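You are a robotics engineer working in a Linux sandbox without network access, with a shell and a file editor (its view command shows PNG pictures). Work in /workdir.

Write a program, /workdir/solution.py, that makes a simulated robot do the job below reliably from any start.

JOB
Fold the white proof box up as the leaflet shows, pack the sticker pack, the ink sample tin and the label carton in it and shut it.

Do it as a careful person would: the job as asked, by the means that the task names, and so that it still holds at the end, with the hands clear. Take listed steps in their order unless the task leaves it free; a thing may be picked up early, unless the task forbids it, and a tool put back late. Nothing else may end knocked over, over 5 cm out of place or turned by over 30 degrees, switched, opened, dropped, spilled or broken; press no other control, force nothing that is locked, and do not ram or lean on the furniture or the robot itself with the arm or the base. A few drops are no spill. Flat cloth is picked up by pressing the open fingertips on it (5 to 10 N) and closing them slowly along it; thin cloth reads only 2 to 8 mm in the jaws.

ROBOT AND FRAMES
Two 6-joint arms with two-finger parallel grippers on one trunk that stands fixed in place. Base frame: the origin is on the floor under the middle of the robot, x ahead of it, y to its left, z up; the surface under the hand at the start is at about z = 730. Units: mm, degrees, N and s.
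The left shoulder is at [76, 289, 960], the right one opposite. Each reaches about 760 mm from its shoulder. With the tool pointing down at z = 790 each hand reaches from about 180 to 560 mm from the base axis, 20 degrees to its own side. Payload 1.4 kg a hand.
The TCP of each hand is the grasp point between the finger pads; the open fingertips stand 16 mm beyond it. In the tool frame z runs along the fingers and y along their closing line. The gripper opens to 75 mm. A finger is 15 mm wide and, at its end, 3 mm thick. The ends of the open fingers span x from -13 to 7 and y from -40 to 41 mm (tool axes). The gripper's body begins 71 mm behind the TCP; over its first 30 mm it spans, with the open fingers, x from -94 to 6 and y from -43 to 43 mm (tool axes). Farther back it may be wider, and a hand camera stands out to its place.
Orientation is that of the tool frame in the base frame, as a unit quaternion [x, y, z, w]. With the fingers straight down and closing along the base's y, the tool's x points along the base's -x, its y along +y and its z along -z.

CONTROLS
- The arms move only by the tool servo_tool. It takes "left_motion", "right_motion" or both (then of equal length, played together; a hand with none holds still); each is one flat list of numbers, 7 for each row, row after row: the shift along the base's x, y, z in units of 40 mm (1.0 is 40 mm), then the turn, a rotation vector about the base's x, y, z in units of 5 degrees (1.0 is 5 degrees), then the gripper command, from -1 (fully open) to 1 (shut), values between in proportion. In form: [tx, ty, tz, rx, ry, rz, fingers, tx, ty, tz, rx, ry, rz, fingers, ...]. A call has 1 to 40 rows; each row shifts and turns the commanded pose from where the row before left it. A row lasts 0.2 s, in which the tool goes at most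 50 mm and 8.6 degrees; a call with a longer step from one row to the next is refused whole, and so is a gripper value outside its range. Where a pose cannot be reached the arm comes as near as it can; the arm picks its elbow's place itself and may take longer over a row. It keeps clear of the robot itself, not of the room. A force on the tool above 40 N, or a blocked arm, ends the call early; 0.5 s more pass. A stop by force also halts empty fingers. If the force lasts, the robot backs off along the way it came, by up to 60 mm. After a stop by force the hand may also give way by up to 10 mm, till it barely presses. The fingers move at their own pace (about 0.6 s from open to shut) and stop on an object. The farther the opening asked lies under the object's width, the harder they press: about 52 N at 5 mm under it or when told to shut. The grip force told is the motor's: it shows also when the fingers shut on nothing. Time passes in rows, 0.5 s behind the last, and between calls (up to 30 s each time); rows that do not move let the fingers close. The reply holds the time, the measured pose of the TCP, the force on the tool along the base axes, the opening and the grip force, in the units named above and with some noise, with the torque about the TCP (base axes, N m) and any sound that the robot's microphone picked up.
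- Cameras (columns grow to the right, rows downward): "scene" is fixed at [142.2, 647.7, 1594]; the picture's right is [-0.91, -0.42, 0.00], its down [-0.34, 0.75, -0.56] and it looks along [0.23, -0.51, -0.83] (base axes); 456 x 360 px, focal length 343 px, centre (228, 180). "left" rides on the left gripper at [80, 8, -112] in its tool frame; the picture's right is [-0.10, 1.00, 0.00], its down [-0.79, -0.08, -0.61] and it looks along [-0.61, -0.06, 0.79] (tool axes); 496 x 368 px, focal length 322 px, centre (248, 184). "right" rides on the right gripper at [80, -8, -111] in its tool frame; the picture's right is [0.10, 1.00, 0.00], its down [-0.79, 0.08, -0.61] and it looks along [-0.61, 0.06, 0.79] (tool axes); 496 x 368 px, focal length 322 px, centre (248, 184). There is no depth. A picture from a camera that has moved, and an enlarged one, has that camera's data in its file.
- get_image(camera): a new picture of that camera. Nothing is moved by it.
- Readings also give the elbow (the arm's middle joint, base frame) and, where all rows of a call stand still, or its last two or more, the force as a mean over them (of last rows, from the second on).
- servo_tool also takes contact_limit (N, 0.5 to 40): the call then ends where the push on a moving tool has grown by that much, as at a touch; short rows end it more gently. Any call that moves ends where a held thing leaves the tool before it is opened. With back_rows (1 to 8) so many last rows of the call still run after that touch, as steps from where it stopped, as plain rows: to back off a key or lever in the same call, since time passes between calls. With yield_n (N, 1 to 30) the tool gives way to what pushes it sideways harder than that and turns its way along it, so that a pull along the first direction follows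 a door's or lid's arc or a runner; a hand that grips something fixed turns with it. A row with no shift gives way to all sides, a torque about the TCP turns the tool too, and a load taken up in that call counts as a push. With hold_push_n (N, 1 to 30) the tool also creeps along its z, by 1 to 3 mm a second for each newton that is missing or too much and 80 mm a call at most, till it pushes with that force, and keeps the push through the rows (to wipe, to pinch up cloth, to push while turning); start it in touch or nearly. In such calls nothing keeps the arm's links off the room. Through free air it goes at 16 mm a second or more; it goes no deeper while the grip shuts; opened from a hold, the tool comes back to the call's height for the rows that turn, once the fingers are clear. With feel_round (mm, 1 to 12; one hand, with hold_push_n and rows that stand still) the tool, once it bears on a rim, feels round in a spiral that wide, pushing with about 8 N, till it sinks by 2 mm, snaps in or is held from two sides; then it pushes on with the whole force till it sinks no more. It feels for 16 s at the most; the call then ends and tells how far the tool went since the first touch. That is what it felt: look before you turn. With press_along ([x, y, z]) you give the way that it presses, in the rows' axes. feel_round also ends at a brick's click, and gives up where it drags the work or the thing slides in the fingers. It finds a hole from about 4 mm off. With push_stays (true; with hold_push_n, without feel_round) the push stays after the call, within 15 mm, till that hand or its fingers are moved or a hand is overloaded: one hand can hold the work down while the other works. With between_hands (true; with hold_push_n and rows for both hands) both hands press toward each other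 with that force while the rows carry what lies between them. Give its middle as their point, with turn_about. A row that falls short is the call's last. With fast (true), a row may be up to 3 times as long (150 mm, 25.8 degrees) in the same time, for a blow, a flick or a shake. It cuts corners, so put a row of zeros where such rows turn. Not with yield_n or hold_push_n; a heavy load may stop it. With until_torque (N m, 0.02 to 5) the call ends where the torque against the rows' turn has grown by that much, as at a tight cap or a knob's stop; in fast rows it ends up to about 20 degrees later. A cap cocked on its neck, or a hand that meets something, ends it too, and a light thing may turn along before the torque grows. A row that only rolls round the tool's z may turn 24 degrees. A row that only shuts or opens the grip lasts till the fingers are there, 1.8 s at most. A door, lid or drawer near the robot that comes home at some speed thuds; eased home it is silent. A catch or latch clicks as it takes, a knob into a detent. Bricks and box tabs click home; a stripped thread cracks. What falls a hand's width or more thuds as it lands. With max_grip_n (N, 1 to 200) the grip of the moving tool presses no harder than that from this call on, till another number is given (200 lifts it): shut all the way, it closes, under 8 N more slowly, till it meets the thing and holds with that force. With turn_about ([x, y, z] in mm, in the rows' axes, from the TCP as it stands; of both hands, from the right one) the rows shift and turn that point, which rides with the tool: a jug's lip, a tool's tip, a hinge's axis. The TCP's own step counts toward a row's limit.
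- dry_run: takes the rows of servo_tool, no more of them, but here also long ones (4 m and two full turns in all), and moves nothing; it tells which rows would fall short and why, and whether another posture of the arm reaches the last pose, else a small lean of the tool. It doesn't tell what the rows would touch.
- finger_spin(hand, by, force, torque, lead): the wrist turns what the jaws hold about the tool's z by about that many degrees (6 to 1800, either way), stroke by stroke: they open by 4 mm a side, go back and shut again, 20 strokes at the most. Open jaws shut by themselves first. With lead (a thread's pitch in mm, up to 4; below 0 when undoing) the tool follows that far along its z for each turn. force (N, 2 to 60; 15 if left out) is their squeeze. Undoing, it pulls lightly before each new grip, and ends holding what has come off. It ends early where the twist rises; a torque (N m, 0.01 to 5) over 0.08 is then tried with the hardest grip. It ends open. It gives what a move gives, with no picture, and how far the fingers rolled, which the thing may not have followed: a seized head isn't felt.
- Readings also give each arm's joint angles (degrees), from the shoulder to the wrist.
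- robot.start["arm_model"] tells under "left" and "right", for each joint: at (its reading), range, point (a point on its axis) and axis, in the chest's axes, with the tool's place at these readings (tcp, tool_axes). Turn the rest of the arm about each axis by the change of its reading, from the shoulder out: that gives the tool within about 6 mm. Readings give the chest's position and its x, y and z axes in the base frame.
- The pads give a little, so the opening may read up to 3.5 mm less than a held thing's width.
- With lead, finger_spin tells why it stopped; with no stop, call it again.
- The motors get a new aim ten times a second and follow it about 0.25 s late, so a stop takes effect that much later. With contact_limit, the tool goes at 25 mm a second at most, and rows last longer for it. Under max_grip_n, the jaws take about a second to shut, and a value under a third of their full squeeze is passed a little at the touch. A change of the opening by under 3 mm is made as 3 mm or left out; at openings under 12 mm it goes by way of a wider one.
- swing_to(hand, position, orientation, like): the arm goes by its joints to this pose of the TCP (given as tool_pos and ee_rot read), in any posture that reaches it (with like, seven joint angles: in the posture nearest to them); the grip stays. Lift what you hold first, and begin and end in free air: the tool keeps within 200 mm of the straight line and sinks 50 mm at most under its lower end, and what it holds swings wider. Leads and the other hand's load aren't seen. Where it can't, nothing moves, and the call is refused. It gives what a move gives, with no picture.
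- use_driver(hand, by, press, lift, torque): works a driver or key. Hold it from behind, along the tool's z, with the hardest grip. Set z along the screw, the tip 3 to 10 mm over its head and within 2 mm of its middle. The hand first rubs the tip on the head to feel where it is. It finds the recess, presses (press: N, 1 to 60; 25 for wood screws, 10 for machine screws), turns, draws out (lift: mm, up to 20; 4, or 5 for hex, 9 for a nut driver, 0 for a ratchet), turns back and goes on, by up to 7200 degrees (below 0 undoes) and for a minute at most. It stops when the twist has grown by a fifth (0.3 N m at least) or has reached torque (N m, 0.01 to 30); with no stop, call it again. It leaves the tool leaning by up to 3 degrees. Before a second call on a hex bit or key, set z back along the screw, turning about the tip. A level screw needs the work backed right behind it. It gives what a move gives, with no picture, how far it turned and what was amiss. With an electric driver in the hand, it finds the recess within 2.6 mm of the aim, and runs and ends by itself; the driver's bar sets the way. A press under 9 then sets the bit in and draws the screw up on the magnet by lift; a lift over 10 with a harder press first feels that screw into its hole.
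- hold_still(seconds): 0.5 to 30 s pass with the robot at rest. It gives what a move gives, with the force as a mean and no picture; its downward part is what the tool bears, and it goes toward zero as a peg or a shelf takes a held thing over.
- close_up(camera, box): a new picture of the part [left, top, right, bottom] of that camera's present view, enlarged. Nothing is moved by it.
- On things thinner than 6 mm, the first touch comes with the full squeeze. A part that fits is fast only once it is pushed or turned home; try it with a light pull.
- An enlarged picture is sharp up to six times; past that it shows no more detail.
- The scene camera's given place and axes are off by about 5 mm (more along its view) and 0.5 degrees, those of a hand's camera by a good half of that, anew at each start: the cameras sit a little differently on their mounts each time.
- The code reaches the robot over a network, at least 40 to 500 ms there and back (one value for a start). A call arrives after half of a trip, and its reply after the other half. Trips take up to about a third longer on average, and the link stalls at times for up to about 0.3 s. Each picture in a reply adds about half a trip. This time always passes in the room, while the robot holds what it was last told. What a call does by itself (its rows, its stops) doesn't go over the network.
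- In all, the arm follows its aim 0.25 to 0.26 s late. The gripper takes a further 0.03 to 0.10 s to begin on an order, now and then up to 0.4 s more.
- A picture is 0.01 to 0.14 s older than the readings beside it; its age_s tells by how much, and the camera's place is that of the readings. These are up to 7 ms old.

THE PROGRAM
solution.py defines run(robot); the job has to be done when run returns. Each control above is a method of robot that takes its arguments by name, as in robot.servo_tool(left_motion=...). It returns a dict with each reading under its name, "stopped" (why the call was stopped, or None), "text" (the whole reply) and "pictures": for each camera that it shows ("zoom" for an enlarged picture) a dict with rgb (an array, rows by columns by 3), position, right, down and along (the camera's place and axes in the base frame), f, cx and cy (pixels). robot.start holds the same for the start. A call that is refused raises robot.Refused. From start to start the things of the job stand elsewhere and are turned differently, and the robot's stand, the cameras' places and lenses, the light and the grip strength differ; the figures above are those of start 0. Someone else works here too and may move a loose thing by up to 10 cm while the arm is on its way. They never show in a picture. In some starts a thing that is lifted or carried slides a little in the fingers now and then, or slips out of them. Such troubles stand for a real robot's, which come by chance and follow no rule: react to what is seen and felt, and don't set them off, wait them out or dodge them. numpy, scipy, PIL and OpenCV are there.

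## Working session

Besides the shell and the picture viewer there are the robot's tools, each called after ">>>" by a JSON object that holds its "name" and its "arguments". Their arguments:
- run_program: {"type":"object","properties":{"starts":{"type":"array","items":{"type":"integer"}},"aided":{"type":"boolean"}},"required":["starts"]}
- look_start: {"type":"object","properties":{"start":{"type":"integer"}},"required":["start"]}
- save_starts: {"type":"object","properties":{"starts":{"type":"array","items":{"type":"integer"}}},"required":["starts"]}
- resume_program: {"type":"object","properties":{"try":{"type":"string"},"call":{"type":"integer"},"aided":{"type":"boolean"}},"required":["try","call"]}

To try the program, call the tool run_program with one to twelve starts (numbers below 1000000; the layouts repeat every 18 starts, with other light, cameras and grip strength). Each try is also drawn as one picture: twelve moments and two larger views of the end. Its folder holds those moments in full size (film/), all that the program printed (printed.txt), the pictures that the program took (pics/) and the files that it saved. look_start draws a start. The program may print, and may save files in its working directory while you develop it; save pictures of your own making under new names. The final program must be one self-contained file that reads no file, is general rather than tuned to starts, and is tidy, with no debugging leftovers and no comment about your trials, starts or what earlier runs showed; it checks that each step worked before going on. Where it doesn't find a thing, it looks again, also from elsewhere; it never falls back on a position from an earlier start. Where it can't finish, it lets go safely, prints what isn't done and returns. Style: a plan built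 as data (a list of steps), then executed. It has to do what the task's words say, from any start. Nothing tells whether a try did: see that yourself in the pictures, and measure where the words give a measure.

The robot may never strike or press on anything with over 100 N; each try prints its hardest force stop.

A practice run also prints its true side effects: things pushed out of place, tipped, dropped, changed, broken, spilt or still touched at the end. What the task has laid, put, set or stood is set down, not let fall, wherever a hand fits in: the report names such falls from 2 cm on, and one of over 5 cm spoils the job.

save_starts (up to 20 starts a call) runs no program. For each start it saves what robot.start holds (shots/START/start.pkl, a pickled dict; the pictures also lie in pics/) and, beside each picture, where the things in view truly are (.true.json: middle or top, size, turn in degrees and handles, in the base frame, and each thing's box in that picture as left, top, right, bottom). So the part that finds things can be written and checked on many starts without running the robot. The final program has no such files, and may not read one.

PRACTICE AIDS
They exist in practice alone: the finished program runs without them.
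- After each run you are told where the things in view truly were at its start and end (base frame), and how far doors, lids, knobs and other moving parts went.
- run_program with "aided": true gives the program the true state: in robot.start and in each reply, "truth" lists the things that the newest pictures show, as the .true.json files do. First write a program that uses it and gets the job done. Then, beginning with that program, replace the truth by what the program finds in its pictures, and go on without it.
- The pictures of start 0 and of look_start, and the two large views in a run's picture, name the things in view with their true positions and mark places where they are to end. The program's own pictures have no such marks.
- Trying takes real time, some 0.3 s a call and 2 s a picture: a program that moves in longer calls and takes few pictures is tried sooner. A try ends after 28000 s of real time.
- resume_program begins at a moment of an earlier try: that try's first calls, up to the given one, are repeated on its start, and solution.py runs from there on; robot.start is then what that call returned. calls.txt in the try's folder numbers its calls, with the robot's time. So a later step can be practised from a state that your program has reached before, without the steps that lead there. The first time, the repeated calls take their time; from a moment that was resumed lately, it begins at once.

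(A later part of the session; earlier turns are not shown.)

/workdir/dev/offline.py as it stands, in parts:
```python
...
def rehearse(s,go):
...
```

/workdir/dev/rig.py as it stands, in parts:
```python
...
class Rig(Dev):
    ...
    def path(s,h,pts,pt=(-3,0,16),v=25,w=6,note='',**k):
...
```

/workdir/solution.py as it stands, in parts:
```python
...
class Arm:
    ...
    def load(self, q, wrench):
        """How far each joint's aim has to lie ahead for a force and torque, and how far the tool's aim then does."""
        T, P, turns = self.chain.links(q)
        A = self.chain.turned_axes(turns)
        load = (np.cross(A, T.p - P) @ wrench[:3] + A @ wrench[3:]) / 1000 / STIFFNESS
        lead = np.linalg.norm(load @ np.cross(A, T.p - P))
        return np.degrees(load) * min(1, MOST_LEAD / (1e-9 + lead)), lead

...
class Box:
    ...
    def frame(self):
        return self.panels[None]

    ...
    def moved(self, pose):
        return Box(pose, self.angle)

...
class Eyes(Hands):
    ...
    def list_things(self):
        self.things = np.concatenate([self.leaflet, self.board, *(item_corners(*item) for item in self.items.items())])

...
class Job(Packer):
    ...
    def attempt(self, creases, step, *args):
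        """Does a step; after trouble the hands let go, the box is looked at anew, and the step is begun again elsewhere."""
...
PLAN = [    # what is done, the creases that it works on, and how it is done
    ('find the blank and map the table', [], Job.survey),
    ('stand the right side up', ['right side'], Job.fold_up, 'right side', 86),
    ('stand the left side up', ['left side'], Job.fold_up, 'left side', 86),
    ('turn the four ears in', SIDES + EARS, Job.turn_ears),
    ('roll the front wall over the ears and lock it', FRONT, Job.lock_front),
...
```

```bash
cd /workdir; cat src/4a_vision.py
```

```text
# ---------------------------------------------------------------- seeing the box

SLOT = [(31.5, -81.3), (31.5, -76.7), (68, -76.7), (68, -81.3)]
SHEET_CORNER, SHEET_SCALE = vec(-150, -200), 4


def draw_sheet():
    """The flat blank as a raster of panel numbers, 255 where there is no card."""
    sheet = np.full((550 * SHEET_SCALE, 300 * SHEET_SCALE), 255, np.uint8)
    for i, name in enumerate(PANELS):
        cv2.fillPoly(sheet, [np.int32(np.rint((outline(name) - SHEET_CORNER) * SHEET_SCALE))], i)
    return sheet


SHEET = draw_sheet()


def panel_at(points):
    i = np.clip(np.rint((points[..., :2] - SHEET_CORNER) * SHEET_SCALE), 0, np.array(SHEET.shape[::-1]) - 1).astype(int)
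    return SHEET[i[..., 1], i[..., 0]]


def edge_samples():
    """Spots along the blank's cut edges and creases: panel, place, way out of the panel, and whether it is a crease."""
    found = []
    loops = [*((i, outline(name)) for i, name in enumerate(PANELS)), (0, np.array(SLOT)), (0, np.array(SLOT)[::-1] * (-1, 1))]
    for i, corners in loops:
        for a, b in zip(corners, np.roll(corners, -1, 0)):
            n, out = int(np.linalg.norm(b - a) / 5), unit(b - a)[::-1] * (1, -1)
            for spot in a + (b - a) * (np.arange(n)[:, None] + .5) / max(n, 1):
                beside = panel_at(spot + out)
                crease = i > 0 and beside == PANELS.index(HINGES[PANELS[i]][0])
                if crease or beside in (255, i):
                    found.append((i, *spot, MID, *out, 0, crease))
    found = np.array(found)
    return found[:, 0].astype(int), found[:, 1:4], found[:, 4:7], found[:, 7] > 0


EDGE_PANEL, EDGE_SPOT, EDGE_OUT, EDGE_CREASE = edge_samples()


def marks(box, picture):
    """The box's edges that a camera should see: places, tangents (dark on their left), panels, and whether the dark side is known."""
    frames, eye = [box.panel(name) for name in PANELS], picture.camera.p
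    R, origin = np.array([F.R for F in frames]), np.array([F.p for F in frames])
    spot = np.einsum('nij,nj->ni', R[EDGE_PANEL], EDGE_SPOT) + origin[EDGE_PANEL]
    out, up = np.einsum('nij,nj->ni', R[EDGE_PANEL], EDGE_OUT), R[EDGE_PANEL, :, 2]
    ray = eye - spot
    far = np.linalg.norm(ray, axis=1)
    facing, ahead = (ray * up).sum(1) / far, (ray * out).sum(1) / far
    face = np.where(facing > 0, 1, -1)[:, None] * up
    cut = ~EDGE_CREASE & (2 * MID * ahead * picture.f / far > .7)
    folded = vec(0, *box.angle.values())[EDGE_PANEL] > 35
    near = np.where(EDGE_CREASE, folded & (np.abs(facing) > .15), cut | (np.abs(facing) > .1))
    beyond = cut & (2 * MID * ahead * picture.f / far > 1.6) & (spot[:, 2] > TABLE + 6)
    inward = np.where(EDGE_CREASE & (facing > 0), MID, 0)[:, None] * out
    P = np.r_[(spot + MID * face - inward)[near], (spot - MID * face)[beyond]]
    dark = np.r_[np.where(cut[:, None], -face, out)[near], face[beyond]]
    T = np.cross(up, out)
    T = np.r_[T[near], T[beyond]]
    T *= np.sign((np.cross(P - eye, T) * dark).sum(1))[:, None]
    panel = np.r_[EDGE_PANEL[near], EDGE_PANEL[beyond]]
    signed = np.r_[(cut | (~EDGE_CREASE & (face[:, 2] > .85)))[near], beyond[beyond]]

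    local, lens = np.einsum('pji,pnj->pni', R, P - origin[:, None]), np.einsum('pji,pj->pi', R, eye - origin)[:, None]
    index, hidden = np.arange(len(PANELS))[:, None], False
    for level in (0, 2 * MID):
        t = (level - local[..., 2]) / (lens[..., 2] - local[..., 2] + 1e-9)
        hit = panel_at(local + t[..., None] * (lens - local)) == index
        hidden |= (hit & (t > .004) & (t < 1) & (index != panel)).any(0)
    return P[~hidden], T[~hidden], panel[~hidden], signed[~hidden]


def sample(image, at):
    return cv2.remap(image, at[..., 0].astype(np.float32), at[..., 1].astype(np.float32), cv2.INTER_LINEAR)


def tidy(mask, *steps):
    """Closes gaps (size above zero) and removes specks (below zero), in that order of steps."""
    mask = np.uint8(mask)
    for size in steps:
        mask = cv2.morphologyEx(mask, cv2.MORPH_CLOSE if size > 0 else cv2.MORPH_OPEN, np.ones((abs(size),) * 2))
    return mask


class Picture:
    """A hand camera's picture, its edges, and where the camera was; what is dark and within these balls is the robot."""

    def __init__(self, arm, picture, balls):
        self.arm, self.q, self.camera = arm, arm.q.copy(), arm.camera(arm.q)
        self.rgb, self.f, self.centre = picture['rgb'], picture['f'], vec(picture['cx'], picture['cy']) - .5
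        grey = cv2.GaussianBlur(np.float32(self.rgb.max(2)), (0, 0), 1.5)
        rays = np.dstack([*(np.mgrid[:grey.shape[0]:4, :grey.shape[1]:4][::-1] - self.centre[:, None, None]), np.full(grey[::4, ::4].shape, self.f)])
        centres = self.camera.inv()(balls[:, :3])
        ahead = rays @ centres.T / np.linalg.norm(rays, axis=2, keepdims=True)
        within = ((ahead > 0) & ((centres ** 2).sum(1) - ahead ** 2 < balls[:, 3] ** 2)).any(2)
        robot = tidy(grey < .4 * np.percentile(grey, 90), -5) & cv2.resize(np.uint8(within), grey.shape[::-1])
        self.clear = np.pad(1 - cv2.dilate(robot, np.ones((9, 9)))[2:-2, 2:-2], 2)

    @lru_cache(maxsize=4)
    def slope(self):
        shade = np.log(cv2.GaussianBlur(np.float32(self.rgb.min(2)), (0, 0), .8) + 10)
        return np.dstack([cv2.Sobel(shade, cv2.CV_32F, *d) * self.clear / 8 for d in ((1, 0), (0, 1))])

    def pixels(self, points):
        d = (points - self.camera.p) @ self.camera.R
        return self.centre + self.f * d[..., :2] / np.maximum(d[..., 2:], 1e-3)

    def normals(self, P, T):
        n = np.cross(P - self.camera.p, T) @ self.camera.R[:, :2]
        return n / np.linalg.norm(n, axis=-1, keepdims=True)

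    def shows(self, points):
        return sample(self.clear, np.clip(self.pixels(points), -9, 999)[None])[0] > 0

    @lru_cache(maxsize=4)
    def spread(self, reach):
        """For 16 directions, and 8 of either sign: by how many percent edges within so many pixels are commoner than by chance."""
        (gx, gy), size = np.moveaxis(self.slope(), 2, 0), (reach | 1,) * 2
        maps = np.zeros((24, *gx.shape), np.int8)
        for k in range(24):
            c, s = np.float32((cos(22.5 * k), sin(22.5 * k)))
            across = -gx * c - gy * s
            strong = np.clip(((across if k < 16 else np.abs(across)) - np.abs(gx * s - gy * c) - .006) / .025, 0, 1)
            wide = cv2.blur(cv2.dilate(strong, np.ones(size)), size)
            maps[k] = np.rint(100 * (wide - cv2.blur(wide, (8 * reach + 15,) * 2) - .15) * self.clear)
        return maps

    def evidence(self, P, T, signed, reach):
        """How much better than by chance edges run within so many pixels of these marks."""
        at = np.clip(np.rint(self.pixels(P)), 0, np.array(self.clear.shape[::-1]) - 1).astype(int)
        n = self.normals(P, T)
        k = np.rint(np.arctan2(n[..., 1], n[..., 0]) * 8 / np.pi).astype(int) % 16
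        return self.spread(reach)[np.where(signed, k, 16 + k % 8), at[..., 1], at[..., 0]].sum(-1, dtype=float) / 100

    def match(self, P, T, signed, reach):
        """For each mark: the image normal, how many pixels along it the edge lies, and how plain that edge is."""
        n, steps = self.normals(P, T), np.arange(-reach - .5, reach + .6, .5)
        g = sample(self.slope(), self.pixels(P)[:, None] + steps[:, None] * n[:, None])
        across, along = -(g * n[:, None]).sum(2), g[..., 0] * n[:, 1:] - g[..., 1] * n[:, :1]
        rise = np.where(signed[:, None], across, np.abs(across)) - .7 * np.abs(along)
        peak = (rise[:, 1:-1] >= rise[:, :-2]) & (rise[:, 1:-1] >= rise[:, 2:])
        k = 1 + (peak * np.minimum(rise, .03 + .1 * rise)[:, 1:-1] * (1 - .5 * (steps[1:-1] / reach) ** 2)).argmax(1)
        before, top, after = (rise[np.arange(len(k)), k + d] for d in (-1, 0, 1))
        offset = steps[k] + .25 * np.clip((after - before) / np.maximum(2 * top - before - after, 1e-6), -1, 1)
        return n, offset, np.clip((top - .006) / .02, 0, 1) * peak.any(1)


def search_pose(box, pictures, span, swing, step, but=(), keep=1):
    """The best poses of the box within a span of millimetres and a swing of degrees."""
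    grid = np.arange(-span, span + .1, step)
    shifts = np.array([(x, y, 0) for x in grid for y in grid])
    loose = CARRIES[:, [name in but for name in HINGES]].any(1)
    rated = []
    for yaw in np.arange(-swing, swing + .1, step / 2.5):
        trial, score = box.moved(box.pose + (0, 0, yaw)), 0
        for picture in pictures:
            P, T, panel, signed = marks(trial, picture)
            use = np.flatnonzero(~loose[panel])[::1 + int(step > 3) + int(step > 6)]
            reach = int(round(1.5 * step * picture.f / np.linalg.norm(picture.camera.p - box.frame().p)))
            score = score + picture.evidence(P[use] + shifts[:, None], T[use], signed[use], min(reach, 15))
        rated += [(score[i], trial.pose + shifts[i]) for i in np.argsort(-score)[:keep]]
    best = []
    for _, pose in sorted(rated, key=lambda r: -r[0]):
        if len(best) < keep and all(np.linalg.norm((pose - other) * (1, 1, 2.5)) > 3 * step for other in best):
            best.append(pose)
    return best


def search_angles(box, pictures, names, bounds):
    """The angles of one crease, or of two in a row, that the pictures bear out best; what is seen along the first does not count."""
    C = box.crease(names[0])

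    def folds(angles):
        return {**dict(zip(names, angles)), **({'wall top': .6 * max(0, angles[1] - 20)} if names[1:] == ('inner wall',) else {})}

    def score(angles, reach):
        total, trial = -.01 * abs(angles[0] - box.angle[names[0]]), box.bent(folds(angles))
        for picture in pictures:
            P, T, _, signed = marks(trial, picture)
            rays = P - picture.camera.p
            off = np.abs(rays @ unit(np.cross(C(MID * Z) - picture.camera.p, C.R[:, 1]))) > .016 * np.linalg.norm(rays, axis=1)
            total += picture.evidence(P[off], T[off], signed[off], reach)
        return total
    grid = list(product(range(*bounds, 3)))
    if len(names) > 1:
        rough = sorted(product(range(0, 91, 9), range(-4, 124, 6)), key=lambda angles: -score(angles, 11))[:4]
        grid = {(a + i, b + k - i) for a, b in rough for i, k in product((-6, -3, 0, 3, 6), (-4, -2, 0, 2, 4))}
    return folds(max(grid, key=lambda angles: score(angles, 3)))


class Fit:
    """The box's pose and angles and the cameras' places, refined until the model's edges lie on the pictures'."""

    def __init__(self, box, pictures, pose=(8, 8, 3), angles=0, camera=(1.2, .25), reaches=(5, 4, 3, 2, 2)):
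        self.box, self.pictures = box.moved(box.pose), pictures
        cameras, size = [picture.camera for picture in pictures], 3 + len(HINGES)
        prior = np.r_[pose, np.broadcast_to(angles, len(HINGES)), np.tile(np.repeat(camera, 3), len(pictures))].clip(1e-3) ** -2.
        x = np.zeros(len(prior))
        for reach in reaches:
            self.rows = [self.equations(picture, reach) for picture in pictures]
            J = np.concatenate([np.c_[Jb, np.kron(np.eye(len(pictures))[i], Jc)] for i, (Jb, Jc, *_) in enumerate(self.rows)])
            offset, plain, self.panel = (np.concatenate([row[k] for row in self.rows]) for k in (2, 3, 4))
            step = np.zeros_like(x)
            for _ in range(4):
                weight = .5 * plain / (1 + ((offset - J @ step) / (.3 * reach)) ** 2) ** 2
                H = J.T @ (J * weight[:, None]) + np.diag(prior)
                step = np.linalg.solve(H, J.T @ (weight * offset) - prior * x)
            x += step
            self.box = box.moved(box.pose + x[:3]).bent({name: box.angle[name] + a for name, a in zip(HINGES, x[3:size])})
            for picture, C, d in zip(pictures, cameras, x[size:].reshape(-1, 6)):
                picture.camera = C * Frame(d[:3], from_rotvec(d[3:]))
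        self.matched = plain * (np.abs(offset - J @ step) < 1.2)
        self.information, self.doubt = H[-6:, -6:], np.sqrt(np.diag(np.linalg.inv(H)))
        self.cameras = [picture.camera for picture in pictures]
        for picture, C in zip(pictures, cameras):
            picture.camera = C

    def equations(self, picture, reach):
        """How each mark's pixel moves with the box and with the camera, where its edge is seen, how plainly, and its panel."""
        P, T, panel, signed = marks(self.box, picture)
        seen = picture.shows(P)
        if not seen.any():
            return np.zeros((0, 3 + len(HINGES))), np.zeros((0, 6)), np.zeros(0), np.zeros(0), np.zeros(0, int)
        P, T, panel, signed = P[seen], T[seen], panel[seen], signed[seen]
        n, offset, plain = picture.match(P, T, signed, reach)
        d = (P - picture.camera.p) @ picture.camera.R
        local = picture.f * np.c_[n, -(n * d[:, :2]).sum(1) / d[:, 2]] / d[:, 2:]
        g = local @ picture.camera.R.T
        creases = [self.box.crease(name) for name in HINGES]
        turns = np.array([(np.cross(-C.R[:, 1], P - C(MID * Z)) * g).sum(1) for C in creases]).T * CARRIES[panel]
        yaw = (np.cross(Z, P - self.box.frame().p) * g).sum(1)
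        return np.c_[g[:, :2], np.radians(np.c_[yaw, turns])], -np.c_[local, np.radians(np.cross(d, local))], offset, plain, panel

    def share(self, name=None):
        """The share of the marks in view that lie on edges: of the whole box, or of what a crease carries."""
        own = np.ones(len(self.panel), bool) if name is None else CARRIES[self.panel, list(HINGES).index(name)]
        return self.matched[own].sum() / (own.sum() + 5)


def sight(box, picture, span, swing, step):
    """Looks for the flat blank with a camera whose place is only roughly known; None if it is not there."""
    fits = [Fit(box.moved(pose), [picture], pose=(0, 0, 0), camera=(15, 3), reaches=(12, 9, 7, 5, 4, 3, 2, 2))
            for pose in search_pose(box, [picture], span, swing, step, keep=6)]
    best = max(fits, key=lambda fit: fit.matched.sum() * fit.share())
    return best if best.share() > .6 and best.matched.sum() > 50 else None


ERROR_SIZES = vec(.5, .7, .7, 4, 4, 4, 15, 8, 8, 3, 3, 2, .3, .3, .3)


def calibrate(arms, pose, sightings):
    """Sets the arms' errors so that all sightings agree on one pose of the blank, and returns that pose."""
    slack = np.diag(np.repeat((.35, .08), 3) ** 2)
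    weights = [np.linalg.cholesky(np.linalg.inv(np.linalg.inv(fit.information) + slack)).T for fit in sightings]
    seen = [fit.box.frame().inv() * fit.cameras[0] for fit in sightings]

    def misfit(x):
        errors, blank, out = x[3:].reshape(len(arms), -1), planar(*x[:3]), []
        for fit, W, C in zip(sightings, weights, seen):
            picture = fit.pictures[0]
            D = (blank * C).inv() * picture.arm.camera(picture.q, errors[arms.index(picture.arm)])
            r = W @ np.r_[D.p, np.degrees((D.R - D.R.T)[[2, 0, 1], [1, 2, 0]] / 2)]
            out.append(r / (1 + r @ r / 16) ** .25)
        return np.r_[np.concatenate(out), (errors / ERROR_SIZES).ravel()]
    x = least_squares(misfit, np.r_[pose, np.concatenate([arm.error for arm in arms])], x_scale=np.r_[9, 9, 2, np.tile(ERROR_SIZES, len(arms))], max_nfev=12).x
    for arm, error in zip(arms, x[3:].reshape(len(arms), -1)):
        arm.error = error
    return x[:3]
```

```bash
cd /workdir; cat > dev/mix.py <<'E'
"""offline rehearsal on layouts mixed from the known ones: mix.py FROM TO"""
import sys; sys.path.insert(0,'/workdir/dev')
import offline,pickle,numpy as np
from scipy.spatial import cKDTree
P=offline.P
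S={s:pickle.load(open(f'/workdir/dev/states/{s}.pkl','rb'))[0] for s in range(17)}
def mixed(seed):
    r=np.random.default_rng(seed)
    while True:
        a,b,c=(S[k] for k in r.choice([k for k in S if k!=8],3)); e=r.uniform(138,345)
        sh=lambda d,j:np.array([e-d['edge']+r.uniform(-10,10),r.uniform(-j,j),0])
        L=a['leaflet']+sh(a,25); db=sh(b,25); B=b['board']+db; I={k:np.r_[v[:3]+db,v[3]] for k,v in b['items'].items()}
        pose=c['box'].pose+sh(c,25)
        rims=c['box'].moved(pose).rims()[:,:2]
        if cKDTree(np.r_[L,B][:,:2]).query(rims)[0].min()<20 or cKDTree(L[:,:2]).query(B[:,:2])[0].min()<20: continue
        if max(np.linalg.norm(v[:2]) for v in I.values())>700 or B[:,0].min()<e+10 or rims[:,0].min()<e-20 or np.linalg.norm(pose[:2])>540: continue
        return e,L,B,I,pose
def setup(j,seed):
    j.edge,j.leaflet,j.board,j.items,pose=mixed(seed); j.box=j.box.moved(pose); j.list_things()
    j.wall=max(630,j.box.frame()([(-90,340,0),(90,340,0)])[:,1].max())
    print(f'seed {seed} box',pose.round(),'board',j.board.mean(0)[:2].round(),end=' ')
if __name__=='__main__':
    for seed in (range(int(sys.argv[1]),int(sys.argv[2])) if sys.argv[1]!='-' else map(int,sys.argv[2:])):
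        def go(j):
            setup(j,seed)
            for what,*how in P.PLAN[1:]: j.attempt(*how)
        offline.rehearse(seed%17,go)
E
export OMP_NUM_THREADS=1 OPENBLAS_NUM_THREADS=1
nohup setsid nice -n 19 python3 dev/mix.py 0 30 > /tmp/mix_a.txt 2>&1 &
nohup setsid nice -n 19 python3 dev/mix.py 30 60 > /tmp/mix_b.txt 2>&1 &
sleep 100; cat /tmp/mix_?.txt; cmp solution.py dev/old/solution_116.py
```

```text
nohup: failed to run command 'setsid': No such file or directory
nohup: failed to run command 'setsid': No such file or directory
```

```bash
cd /workdir; export OMP_NUM_THREADS=1 OPENBLAS_NUM_THREADS=1
nohup nice -n 19 python3 dev/mix.py 0 30 > /tmp/mix_a.txt 2>&1 &
nohup nice -n 19 python3 dev/mix.py 30 60 > /tmp/mix_b.txt 2>&1 &
sleep 100; cat /tmp/mix_?.txt; ps aux | grep mix.py | head -3
```

```text
seed 30 box [325. 147.   3.] board [ 378. -262.] 13 edge190 ratchet52 ratchet52 roll140 lay c>l380,140,8 ratchet46 ratchet46 roll134 lay c>l360,160,0 roll_ear roll_ear roll_ear roll_ear!2 ratchet46 c>l380,160,0 lift_fron roll_fron(20,-1) ratchet46 ratchet46 roll140 lay c>l380,160,8 ratchet52 ratchet52 roll140 lay ratchet52 ratchet52 roll104 c>l380,100,8 hold_floo lift_lid hold_floo swing_lid transfer(0,-10,0,0) transfer(120,-30,0,0) transfer(0,-20,0,0) hold_fron lower_lid press_lid 44s
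seed 31 box [401. 142.  -9.] board [ 468. -317.] 14 edge260 s>l360,180,-9 ratchet52 ratchet52 roll146 c>l380,180,-22 ratchet40 ratchet40 ratchet40 roll131 lay c>l400,180,-8 roll_ear roll_ear roll_ear roll_ear ratchet46 c>l400,180,0 lift_fron roll_fron(30,-1) ratchet40 ratchet40 ratchet40 roll134 lay c>l380,180,8 ratchet52 ratchet52 roll140 lay ratchet52 ratchet52 roll104 c>l380,120,15 hold_floo lift_lid hold_floo swing_lid transfer(0,-10,0,0) transfer(0,-30,0,0) transfer(180,-20,0,0) hold_fron lower_lid press_lid 49s
agent    29360  0.0  0.0   4164  2580 ?        R    07:46   0:00 grep mix.py
```

>>> {"name": "run_program", "arguments": {"starts": [198,199,200,201,202,203,216,217,218,219,220,221]}}

```text
start 198: the program ran to its end; ended at 2284 s after 1057 calls; force stops 0; side effects: none; picture: runs/117_start198/film.png
truly, at the start (base frame, mm): white proof box middle [344.0, 166.0, 731.0], turned 32.0 degrees; sticker pack middle [461.0, -77.0, 749.0], turned -172.0 degrees; white proof box inside top [343.0, 167.0, 733.0], turned 32.0 degrees; ink sample tin middle [464.0, -165.0, 753.0], turned -175.0 degrees; label carton middle [480.0, -254.0, 752.0], turned -179.0 degrees; proofs board middle [469.0, -170.0, 737.0], turned -175.0 degrees; white proof box left side middle [245.0, 104.0, 731.0], turned to 0.0 degrees (shut 90.0, open 0.0); white proof box left front ear middle [305.0, 9.0, 731.0], turned to -0.0 degrees (shut 90.0, open 0.0); white proof box front wall middle [403.0, 71.0, 731.0], turned to -0.0 degrees (shut 90.0, open 0.0); white proof box left back ear middle [186.0, 198.0, 731.0], turned to 0.0 degrees (shut 90.0, open 0.0); white proof box wall top middle [418.0, 47.0, 731.0], turned to -0.0 degrees (shut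 90.0, open 0.0); white proof box inner wall middle [433.0, 23.0, 731.0], turned to -0.0 degrees (shut 90.0, open 0.0); white proof box back wall middle [285.0, 260.0, 731.0], turned to -0.0 degrees (shut 90.0, open 0.0); white proof box right side middle [443.0, 228.0, 731.0], turned to -0.0 degrees (shut 90.0, open 0.0); white proof box right front ear middle [502.0, 132.0, 731.0], turned to -0.0 degrees (shut 90.0, open 0.0); white proof box left lid wing middle [136.0, 297.0, 731.0], turned to 0.0 degrees (shut 90.0, open 0.0)
truly, at the end (base frame, mm): white proof box middle [393.0, 87.0, 731.0], turned 8.0 degrees; sticker pack middle [378.0, 53.0, 743.0], turned -171.0 degrees; white proof box inside top [393.0, 89.0, 733.0], turned 8.0 degrees; ink sample tin middle [438.0, 126.0, 747.0], turned 162.0 degrees; label carton middle [356.0, 113.0, 746.0], turned -172.0 degrees; proofs board middle [469.0, -170.0, 737.0], turned -175.0 degrees; white proof box back wall middle [382.0, 173.0, 757.0], turned to 89.2 degrees (shut 90.0, open 0.0); white proof box left back ear middle [320.0, 159.0, 756.0], turned to 94.1 degrees (shut 90.0, open 0.0); white proof box right back ear middle [445.0, 178.0, 757.0], turned to 89.5 degrees (shut 90.0, open 0.0); white proof box left front ear middle [343.0, -4.0, 756.0], turned to 89.6 degrees (shut 90.0, open 0.0); white proof box wall top middle [404.0, 4.0, 782.0], turned to 88.9 degrees (shut 90.0, open 0.0); white proof box front wall middle [405.0, 1.0, 757.0], turned to 89.4 degrees (shut 90.0, open 0.0); white proof box inner wall middle [404.0, 8.0, 757.0], turned to 90.3 degrees (shut 90.0, open 0.0); white proof box lid middle [392.0, 93.0, 778.0], turned to 93.1 degrees (shut 90.0, open 0.0); white proof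 box left side middle [303.0, 75.0, 757.0], turned to 90.4 degrees (shut 90.0, open 0.0)
truly, parts that move: white proof box left side turns from 90 (shut) to 0 (open) degrees: 0 at the start, 0 to 141.5 on the way, 90.4 at the end; white proof box left front ear turns from 90 (shut) to 0 (open) degrees: -0 at the start, -14.5 to 148.9 on the way, 89.6 at the end; white proof box front wall turns from 90 (shut) to 0 (open) degrees: -0 at the start, -3.7 to 93.1 on the way, 89.4 at the end; white proof box left back ear turns from 90 (shut) to 0 (open) degrees: 0 at the start, -14.5 to 157 on the way, 94.1 at the end; white proof box wall top turns from 90 (shut) to 0 (open) degrees: -0 at the start, -0.4 to 90.6 on the way, 88.9 at the end; white proof box inner wall turns from 90 (shut) to 0 (open) degrees: -0 at the start, -0 to 128.4 on the way, 90.3 at the end; white proof box back wall turns from 90 (shut) to 0 (open) degrees: -0 at the start, -1.6 to 91.1 on the way, 89.2 at the end; white proof box right side turns from 90 (shut) to 0 (open) degrees: -0 at the start, -0 to 148.2 on the way, 89.5 at the end
Done: find the blank and map the table
Done: stand the right side up
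Done: stand the left side up
Done: turn the four ears in
Done: roll the front wall over the ears and lock it
Done: fold the left wing of the lid
Done: fold the right wing of the lid
Done: fold the flap of the lid
Done: see that both wings still stand
Done: raise the back wall and the lid
Done: pack the three items
Done: shut the lid and tuck its flap in

start 199: the program ran to its end; ended at 2207 s after 1131 calls; force stops 0; side effects: none; picture: runs/117_start199/film.png
truly, at the start (base frame, mm): white proof box middle [367.0, 178.0, 731.0], turned -17.0 degrees; sticker pack middle [481.0, -272.0, 749.0], turned 86.0 degrees; white proof box inside top [368.0, 180.0, 733.0], turned -17.0 degrees; ink sample tin middle [394.0, -257.0, 753.0], turned 83.0 degrees; label carton middle [304.0, -255.0, 752.0], turned 79.0 degrees; white proof box front wall middle [335.0, 71.0, 731.0], turned to -0.0 degrees (shut 90.0, open 0.0); white proof box wall top middle [327.0, 44.0, 731.0], turned to -0.0 degrees (shut 90.0, open 0.0); white proof box left front ear middle [223.0, 104.0, 731.0], turned to -0.0 degrees (shut 90.0, open 0.0); white proof box inner wall middle [319.0, 17.0, 731.0], turned to -0.0 degrees (shut 90.0, open 0.0); white proof box left side middle [255.0, 211.0, 731.0], turned to 0.0 degrees (shut 90.0, open 0.0); white proof box right front ear middle [446.0, 37.0, 731.0], turned to -0.0 degrees (shut 90.0, open 0.0); white proof box right side middle [479.0, 145.0, 731.0], turned to 0.0 degrees (shut 90.0, open 0.0); white proof box back wall middle [399.0, 285.0, 731.0], turned to -0.0 degrees (shut 90.0, open 0.0); white proof box left back ear middle [287.0, 318.0, 731.0], turned to 0.0 degrees (shut 90.0, open 0.0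); proofs board middle [389.0, -261.0, 737.0], turned 83.0 degrees; white proof box right back ear middle [511.0, 251.0, 731.0], turned to 0.0 degrees (shut 90.0, open 0.0)
truly, at the end (base frame, mm): white proof box middle [392.0, 93.0, 731.0], turned -1.0 degrees; sticker pack middle [379.0, 66.0, 743.0], turned -1.0 degrees; white proof box inside top [392.0, 95.0, 733.0], turned -1.0 degrees; ink sample tin middle [433.0, 123.0, 747.0], turned 41.0 degrees; proofs board middle [389.0, -261.0, 737.0], turned 83.0 degrees; white proof box left back ear middle [329.0, 177.0, 757.0], turned to 89.6 degrees (shut 90.0, open 0.0); white proof box back wall middle [393.0, 180.0, 757.0], turned to 88.7 degrees (shut 90.0, open 0.0); white proof box wall top middle [390.0, 9.0, 782.0], turned to 85.1 degrees (shut 90.0, open 0.0); white proof box right back ear middle [457.0, 175.0, 757.0], turned to 89.5 degrees (shut 90.0, open 0.0); white proof box left front ear middle [328.0, 10.0, 757.0], turned to 89.6 degrees (shut 90.0, open 0.0); white proof box front wall middle [390.0, 6.0, 757.0], turned to 89.4 degrees (shut 90.0, open 0.0); white proof box inner wall middle [390.0, 13.0, 757.0], turned to 94.1 degrees (shut 90.0, open 0.0); white proof box left lid wing middle [306.0, 98.0, 759.0], turned to 94.9 degrees (shut 90.0, open 0.0); white proof box lid middle [392.0, 99.0, 778.0], turned to 93.6 degrees (shut 90.0, open 0.0); white proof box left side middle [300.0, 94.0, 757.0], turned to 89.5 degrees (shut 90.0, open 0.0)
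truly, parts that move: white proof box front wall turns from 90 (shut) to 0 (open) degrees: -0 at the start, -1.7 to 94.3 on the way, 89.4 at the end; white proof box wall top turns from 90 (shut) to 0 (open) degrees: -0 at the start, -0.2 to 85.4 on the way, 85.1 at the end; white proof box left front ear turns from 90 (shut) to 0 (open) degrees: -0 at the start, -7.6 to 151.1 on the way, 89.6 at the end; white proof box inner wall turns from 90 (shut) to 0 (open) degrees: -0 at the start, -0 to 125.6 on the way, 94.1 at the end; white proof box left side turns from 90 (shut) to 0 (open) degrees: 0 at the start, 0 to 137.9 on the way, 89.5 at the end; white proof box right front ear turns from 90 (shut) to 0 (open) degrees: -0 at the start, -10.4 to 151.5 on the way, 89.6 at the end; white proof box right side turns from 90 (shut) to 0 (open) degrees: 0 at the start, 0 to 141.1 on the way, 89.5 at the end; white proof box back wall turns from 90 (shut) to 0 (open) degrees: -0 at the start, -1.5 to 90.6 on the way, 88.7 at the end
Done: find the blank and map the table
Done: stand the right side up
Done: stand the left side up
Done: turn the four ears in
Done: roll the front wall over the ears and lock it
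Done: fold the left wing of the lid
Done: fold the right wing of the lid
Done: fold the flap of the lid
Done: see that both wings still stand
Done: raise the back wall and the lid
Done: pack the three items
Done: shut the lid and tuck its flap in

start 200: the program ran to its end; ended at 2422 s after 1307 calls; force stops 0; side effects: none; picture: runs/117_start200/film.png
truly, at the start (base frame, mm): white proof box middle [322.0, 91.0, 731.0], turned -19.0 degrees; sticker pack middle [495.0, -217.0, 749.0], turned 105.0 degrees; white proof box inside top [323.0, 93.0, 733.0], turned -19.0 degrees; ink sample tin middle [408.0, -229.0, 753.0], turned 102.0 degrees; label carton middle [322.0, -256.0, 752.0], turned 98.0 degrees; proofs board middle [404.0, -235.0, 737.0], turned 102.0 degrees; white proof box right side middle [432.0, 52.0, 731.0], turned to 0.0 degrees (shut 90.0, open 0.0); white proof box front wall middle [285.0, -14.0, 731.0], turned to -0.0 degrees (shut 90.0, open 0.0); white proof box back wall middle [360.0, 197.0, 731.0], turned to -0.0 degrees (shut 90.0, open 0.0); white proof box left side middle [212.0, 130.0, 731.0], turned to 0.0 degrees (shut 90.0, open 0.0); white proof box wall top middle [276.0, -41.0, 731.0], turned to -0.0 degrees (shut 90.0, open 0.0); white proof box right front ear middle [395.0, -54.0, 731.0], turned to -0.0 degrees (shut 90.0, open 0.0); white proof box right back ear middle [469.0, 157.0, 731.0], turned to 0.0 degrees (shut 90.0, open 0.0); white proof box inner wall middle [266.0, -67.0, 731.0], turned to -0.0 degrees (shut 90.0, open 0.0); white proof box left back ear middle [250.0, 235.0, 731.0], turned to 0.0 degrees (shut 90.0, open 0.0); white proof box lid middle [395.0, 297.0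, 731.0], turned to 0.0 degrees (shut 90.0, open 0.0)
truly, at the end (base frame, mm): white proof box middle [379.0, 96.0, 731.0], turned 7.0 degrees; sticker pack middle [369.0, 68.0, 743.0], turned 7.0 degrees; white proof box inside top [379.0, 98.0, 733.0], turned 7.0 degrees; ink sample tin middle [423.0, 133.0, 747.0], turned 21.0 degrees; label carton middle [341.0, 128.0, 746.0], turned -173.0 degrees; proofs board middle [404.0, -236.0, 737.0], turned 102.0 degrees; white proof box back wall middle [369.0, 183.0, 757.0], turned to 87.9 degrees (shut 90.0, open 0.0); white proof box left back ear middle [306.0, 171.0, 757.0], turned to 92.2 degrees (shut 90.0, open 0.0); white proof box right back ear middle [432.0, 184.0, 756.0], turned to 93.5 degrees (shut 90.0, open 0.0); white proof box left front ear middle [326.0, 6.0, 757.0], turned to 89.6 degrees (shut 90.0, open 0.0); white proof box wall top middle [388.0, 13.0, 782.0], turned to 79.5 degrees (shut 90.0, open 0.0); white proof box front wall middle [389.0, 10.0, 757.0], turned to 89.5 degrees (shut 90.0, open 0.0); white proof box inner wall middle [388.0, 17.0, 758.0], turned to 99.6 degrees (shut 90.0, open 0.0); white proof box lid middle [378.0, 103.0, 780.0], turned to 93.0 degrees (shut 90.0, open 0.0); white proof box left lid wing middle [292.0, 90.0, 761.0], turned to 89.1 degrees (shut 90.0, open 0.0); white proof box left side middle [288.0, 86.0, 757.0], turned to 89.6 degrees (shut 90.0, open 0.0)
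truly, parts that move: white proof box right side turns from 90 (shut) to 0 (open) degrees: 0 at the start, 0 to 142.3 on the way, 91.3 at the end; white proof box front wall turns from 90 (shut) to 0 (open) degrees: -0 at the start, -1.5 to 93.3 on the way, 89.5 at the end; white proof box back wall turns from 90 (shut) to 0 (open) degrees: -0 at the start, -1.1 to 90.6 on the way, 87.9 at the end; white proof box left side turns from 90 (shut) to 0 (open) degrees: 0 at the start, 0 to 138.5 on the way, 89.6 at the end; white proof box wall top turns from 90 (shut) to 0 (open) degrees: -0 at the start, -1.1 to 79.8 on the way, 79.5 at the end; white proof box right front ear turns from 90 (shut) to 0 (open) degrees: -0 at the start, -13 to 151.5 on the way, 89.6 at the end; white proof box right back ear turns from 90 (shut) to 0 (open) degrees: 0 at the start, -13.2 to 157.6 on the way, 93.5 at the end; white proof box inner wall turns from 90 (shut) to 0 (open) degrees: -0 at the start, -0 to 127.6 on the way, 99.6 at the end
Done: find the blank and map the table
Done: stand the right side up
Done: stand the left side up
Done: turn the four ears in
Done: roll the front wall over the ears and lock it
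Done: fold the left wing of the lid
Done: fold the right wing of the lid
Done: fold the flap of the lid
Done: see that both wings still stand
Done: raise the back wall and the lid
Done: pack the three items
Done: shut the lid and tuck its flap in

start 201: the program ran to its end; ended at 2122 s after 1083 calls; force stops 0; side effects: none; picture: runs/117_start201/film.png
truly, at the start (base frame, mm): white proof box middle [504.0, 132.0, 731.0], turned -34.0 degrees; sticker pack middle [485.0, -334.0, 749.0], turned -37.0 degrees; white proof box inside top [505.0, 133.0, 733.0], turned -34.0 degrees; ink sample tin middle [546.0, -270.0, 753.0], turned -40.0 degrees; label carton middle [597.0, -196.0, 752.0], turned -44.0 degrees; white proof box left front ear middle [345.0, 103.0, 731.0], turned to -0.0 degrees (shut 90.0, open 0.0); white proof box inner wall middle [411.0, -8.0, 731.0], turned to 0.0 degrees (shut 90.0, open 0.0); white proof box wall top middle [426.0, 15.0, 731.0], turned to -0.0 degrees (shut 90.0, open 0.0); white proof box front wall middle [442.0, 39.0, 731.0], turned to -0.0 degrees (shut 90.0, open 0.0); white proof box left side middle [407.0, 196.0, 731.0], turned to 0.0 degrees (shut 90.0, open 0.0); proofs board middle [545.0, -263.0, 737.0], turned -40.0 degrees; white proof box right front ear middle [539.0, -26.0, 731.0], turned to -0.0 degrees (shut 90.0, open 0.0); white proof box left back ear middle [469.0, 289.0, 731.0], turned to 0.0 degrees (shut 90.0, open 0.0); white proof box right side middle [601.0, 67.0, 731.0], turned to 0.0 degrees (shut 90.0, open 0.0); white proof box back wall middle [566.0, 225.0, 731.0], turned to -0.0 degrees (shut 90.0, open 0.0)
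truly, at the end (base frame, mm): white proof box middle [445.0, 39.0, 731.0], turned 8.0 degrees; white proof box inside top [445.0, 41.0, 733.0], turned 8.0 degrees; ink sample tin middle [484.0, 77.0, 747.0], turned -14.0 degrees; label carton middle [409.0, 68.0, 746.0], turned 8.0 degrees; proofs board middle [545.0, -263.0, 737.0], turned -40.0 degrees; white proof box wall top middle [457.0, -43.0, 782.0], turned to 88.8 degrees (shut 90.0, open 0.0); white proof box front wall middle [457.0, -47.0, 757.0], turned to 89.4 degrees (shut 90.0, open 0.0); white proof box inner wall middle [456.0, -40.0, 757.0], turned to 90.3 degrees (shut 90.0, open 0.0); white proof box left back ear middle [371.0, 112.0, 757.0], turned to 91.0 degrees (shut 90.0, open 0.0); white proof box left side middle [354.0, 27.0, 757.0], turned to 89.9 degrees (shut 90.0, open 0.0); white proof box left lid wing middle [359.0, 31.0, 759.0], turned to 93.1 degrees (shut 90.0, open 0.0); white proof box back wall middle [433.0, 125.0, 757.0], turned to 89.2 degrees (shut 90.0, open 0.0); white proof box right back ear middle [497.0, 131.0, 757.0], turned to 89.5 degrees (shut 90.0, open 0.0); white proof box lid middle [444.0, 45.0, 778.0], turned to 93.1 degrees (shut 90.0, open 0.0)
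truly, parts that move: white proof box left front ear turns from 90 (shut) to 0 (open) degrees: -0 at the start, -12.3 to 150.9 on the way, 89.6 at the end; white proof box inner wall turns from 90 (shut) to 0 (open) degrees: 0 at the start, 0 to 125.4 on the way, 90.3 at the end; white proof box wall top turns from 90 (shut) to 0 (open) degrees: -0 at the start, -0.1 to 90.4 on the way, 88.8 at the end; white proof box front wall turns from 90 (shut) to 0 (open) degrees: -0 at the start, -1.3 to 90.6 on the way, 89.4 at the end; white proof box left side turns from 90 (shut) to 0 (open) degrees: 0 at the start, 0 to 140.4 on the way, 89.9 at the end; white proof box right front ear turns from 90 (shut) to 0 (open) degrees: -0 at the start, -27.8 to 145.9 on the way, 89.6 at the end; white proof box left back ear turns from 90 (shut) to 0 (open) degrees: 0 at the start, -12.2 to 157.1 on the way, 91 at the end; white proof box right side turns from 90 (shut) to 0 (open) degrees: 0 at the start, 0 to 148.1 on the way, 89.5 at the end
Done: find the blank and map the table
Done: stand the right side up
Done: stand the left side up
Done: turn the four ears in
Done: roll the front wall over the ears and lock it
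Done: fold the left wing of the lid
Done: fold the right wing of the lid
Done: fold the flap of the lid
Done: see that both wings still stand
Done: raise the back wall and the lid
Done: pack the three items
Done: shut the lid and tuck its flap in

start 202: the program ran to its end; ended at 2559 s after 1141 calls; force stops 4, the hardest at 40 N; side effects: none; picture: runs/117_start202/film.png
truly, at the start (base frame, mm): white proof box middle [451.0, 147.0, 731.0], turned -10.0 degrees; sticker pack middle [724.0, -247.0, 749.0], turned 71.0 degrees; white proof box inside top [451.0, 149.0, 733.0], turned -10.0 degrees; ink sample tin middle [645.0, -210.0, 753.0], turned 68.0 degrees; label carton middle [558.0, -185.0, 752.0], turned 64.0 degrees; white proof box left front ear middle [317.0, 56.0, 731.0], turned to -0.0 degrees (shut 90.0, open 0.0); white proof box left side middle [336.0, 167.0, 731.0], turned to 0.0 degrees (shut 90.0, open 0.0); white proof box front wall middle [432.0, 37.0, 731.0], turned to -0.0 degrees (shut 90.0, open 0.0); white proof box wall top middle [427.0, 9.0, 731.0], turned to -0.0 degrees (shut 90.0, open 0.0); white proof box inner wall middle [422.0, -19.0, 731.0], turned to -0.0 degrees (shut 90.0, open 0.0); white proof box left back ear middle [355.0, 277.0, 731.0], turned to 0.0 degrees (shut 90.0, open 0.0); white proof box back wall middle [470.0, 257.0, 731.0], turned to -0.0 degrees (shut 90.0, open 0.0); white proof box right front ear middle [546.0, 16.0, 731.0], turned to -0.0 degrees (shut 90.0, open 0.0); white proof box right side middle [566.0, 127.0, 731.0], turned to 0.0 degrees (shut 90.0, open 0.0); white proof box left lid wing middle [384.0, 384.0, 731.0], turned to 0.0 degrees (shut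 90.0, open 0.0); white proof box right back ear middle [585.0, 236.0, 731.0], turned to 0.0 degrees (shut 90.0, open 0.0)
truly, at the end (base frame, mm): white proof box middle [404.0, 80.0, 731.0], turned -2.0 degrees; sticker pack middle [389.0, 54.0, 743.0], turned -1.0 degrees; white proof box inside top [404.0, 82.0, 733.0], turned -2.0 degrees; ink sample tin middle [450.0, 108.0, 747.0], turned 69.0 degrees; label carton middle [374.0, 117.0, 746.0], turned -1.0 degrees; white proof box left back ear middle [343.0, 166.0, 757.0], turned to 89.5 degrees (shut 90.0, open 0.0); white proof box back wall middle [406.0, 167.0, 757.0], turned to 89.2 degrees (shut 90.0, open 0.0); white proof box wall top middle [401.0, -3.0, 782.0], turned to 81.0 degrees (shut 90.0, open 0.0); white proof box left front ear middle [339.0, -1.0, 757.0], turned to 89.6 degrees (shut 90.0, open 0.0); white proof box front wall middle [401.0, -6.0, 757.0], turned to 89.5 degrees (shut 90.0, open 0.0); white proof box right back ear middle [470.0, 161.0, 757.0], turned to 90.7 degrees (shut 90.0, open 0.0); white proof box inner wall middle [401.0, 1.0, 758.0], turned to 98.1 degrees (shut 90.0, open 0.0); proofs board middle [638.0, -213.0, 737.0], turned 68.0 degrees; white proof box left lid wing middle [317.0, 86.0, 759.0], turned to 89.8 degrees (shut 90.0, open 0.0); white proof box left side middle [312.0, 83.0, 757.0], turned to 89.5 degrees (shut 90.0, open 0.0); white proof box lid middle [404.0, 86.0, 778.0], turned to 93.1 degrees (shut 90.0, open 0.0)
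truly, parts that move: white proof box left front ear turns from 90 (shut) to 0 (open) degrees: -0 at the start, -8.7 to 151.5 on the way, 89.6 at the end; white proof box left side turns from 90 (shut) to 0 (open) degrees: 0 at the start, 0 to 138.9 on the way, 89.5 at the end; white proof box front wall turns from 90 (shut) to 0 (open) degrees: -0 at the start, -0.9 to 91.6 on the way, 89.5 at the end; white proof box wall top turns from 90 (shut) to 0 (open) degrees: -0 at the start, -0.2 to 82.5 on the way, 81 at the end; white proof box inner wall turns from 90 (shut) to 0 (open) degrees: -0 at the start, -0 to 124.9 on the way, 98.1 at the end; white proof box left back ear turns from 90 (shut) to 0 (open) degrees: 0 at the start, -8.7 to 157.6 on the way, 89.5 at the end; white proof box back wall turns from 90 (shut) to 0 (open) degrees: -0 at the start, -0.9 to 90.6 on the way, 89.2 at the end; white proof box right front ear turns from 90 (shut) to 0 (open) degrees: -0 at the start, -19.8 to 151.5 on the way, 89.6 at the end
Done: find the blank and map the table
Done: stand the right side up
Done: stand the left side up
Done: turn the four ears in
Done: roll the front wall over the ears and lock it
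Done: fold the left wing of the lid
Done: fold the right wing of the lid
Done: fold the flap of the lid
Done: see that both wings still stand
Done: raise the back wall and the lid
Done: pack the three items
Done: shut the lid and tuck its flap in

start 203: the program ran to its end; ended at 2085 s after 1138 calls; force stops 1, the hardest at 40 N; side effects: none; picture: runs/117_start203/film.png
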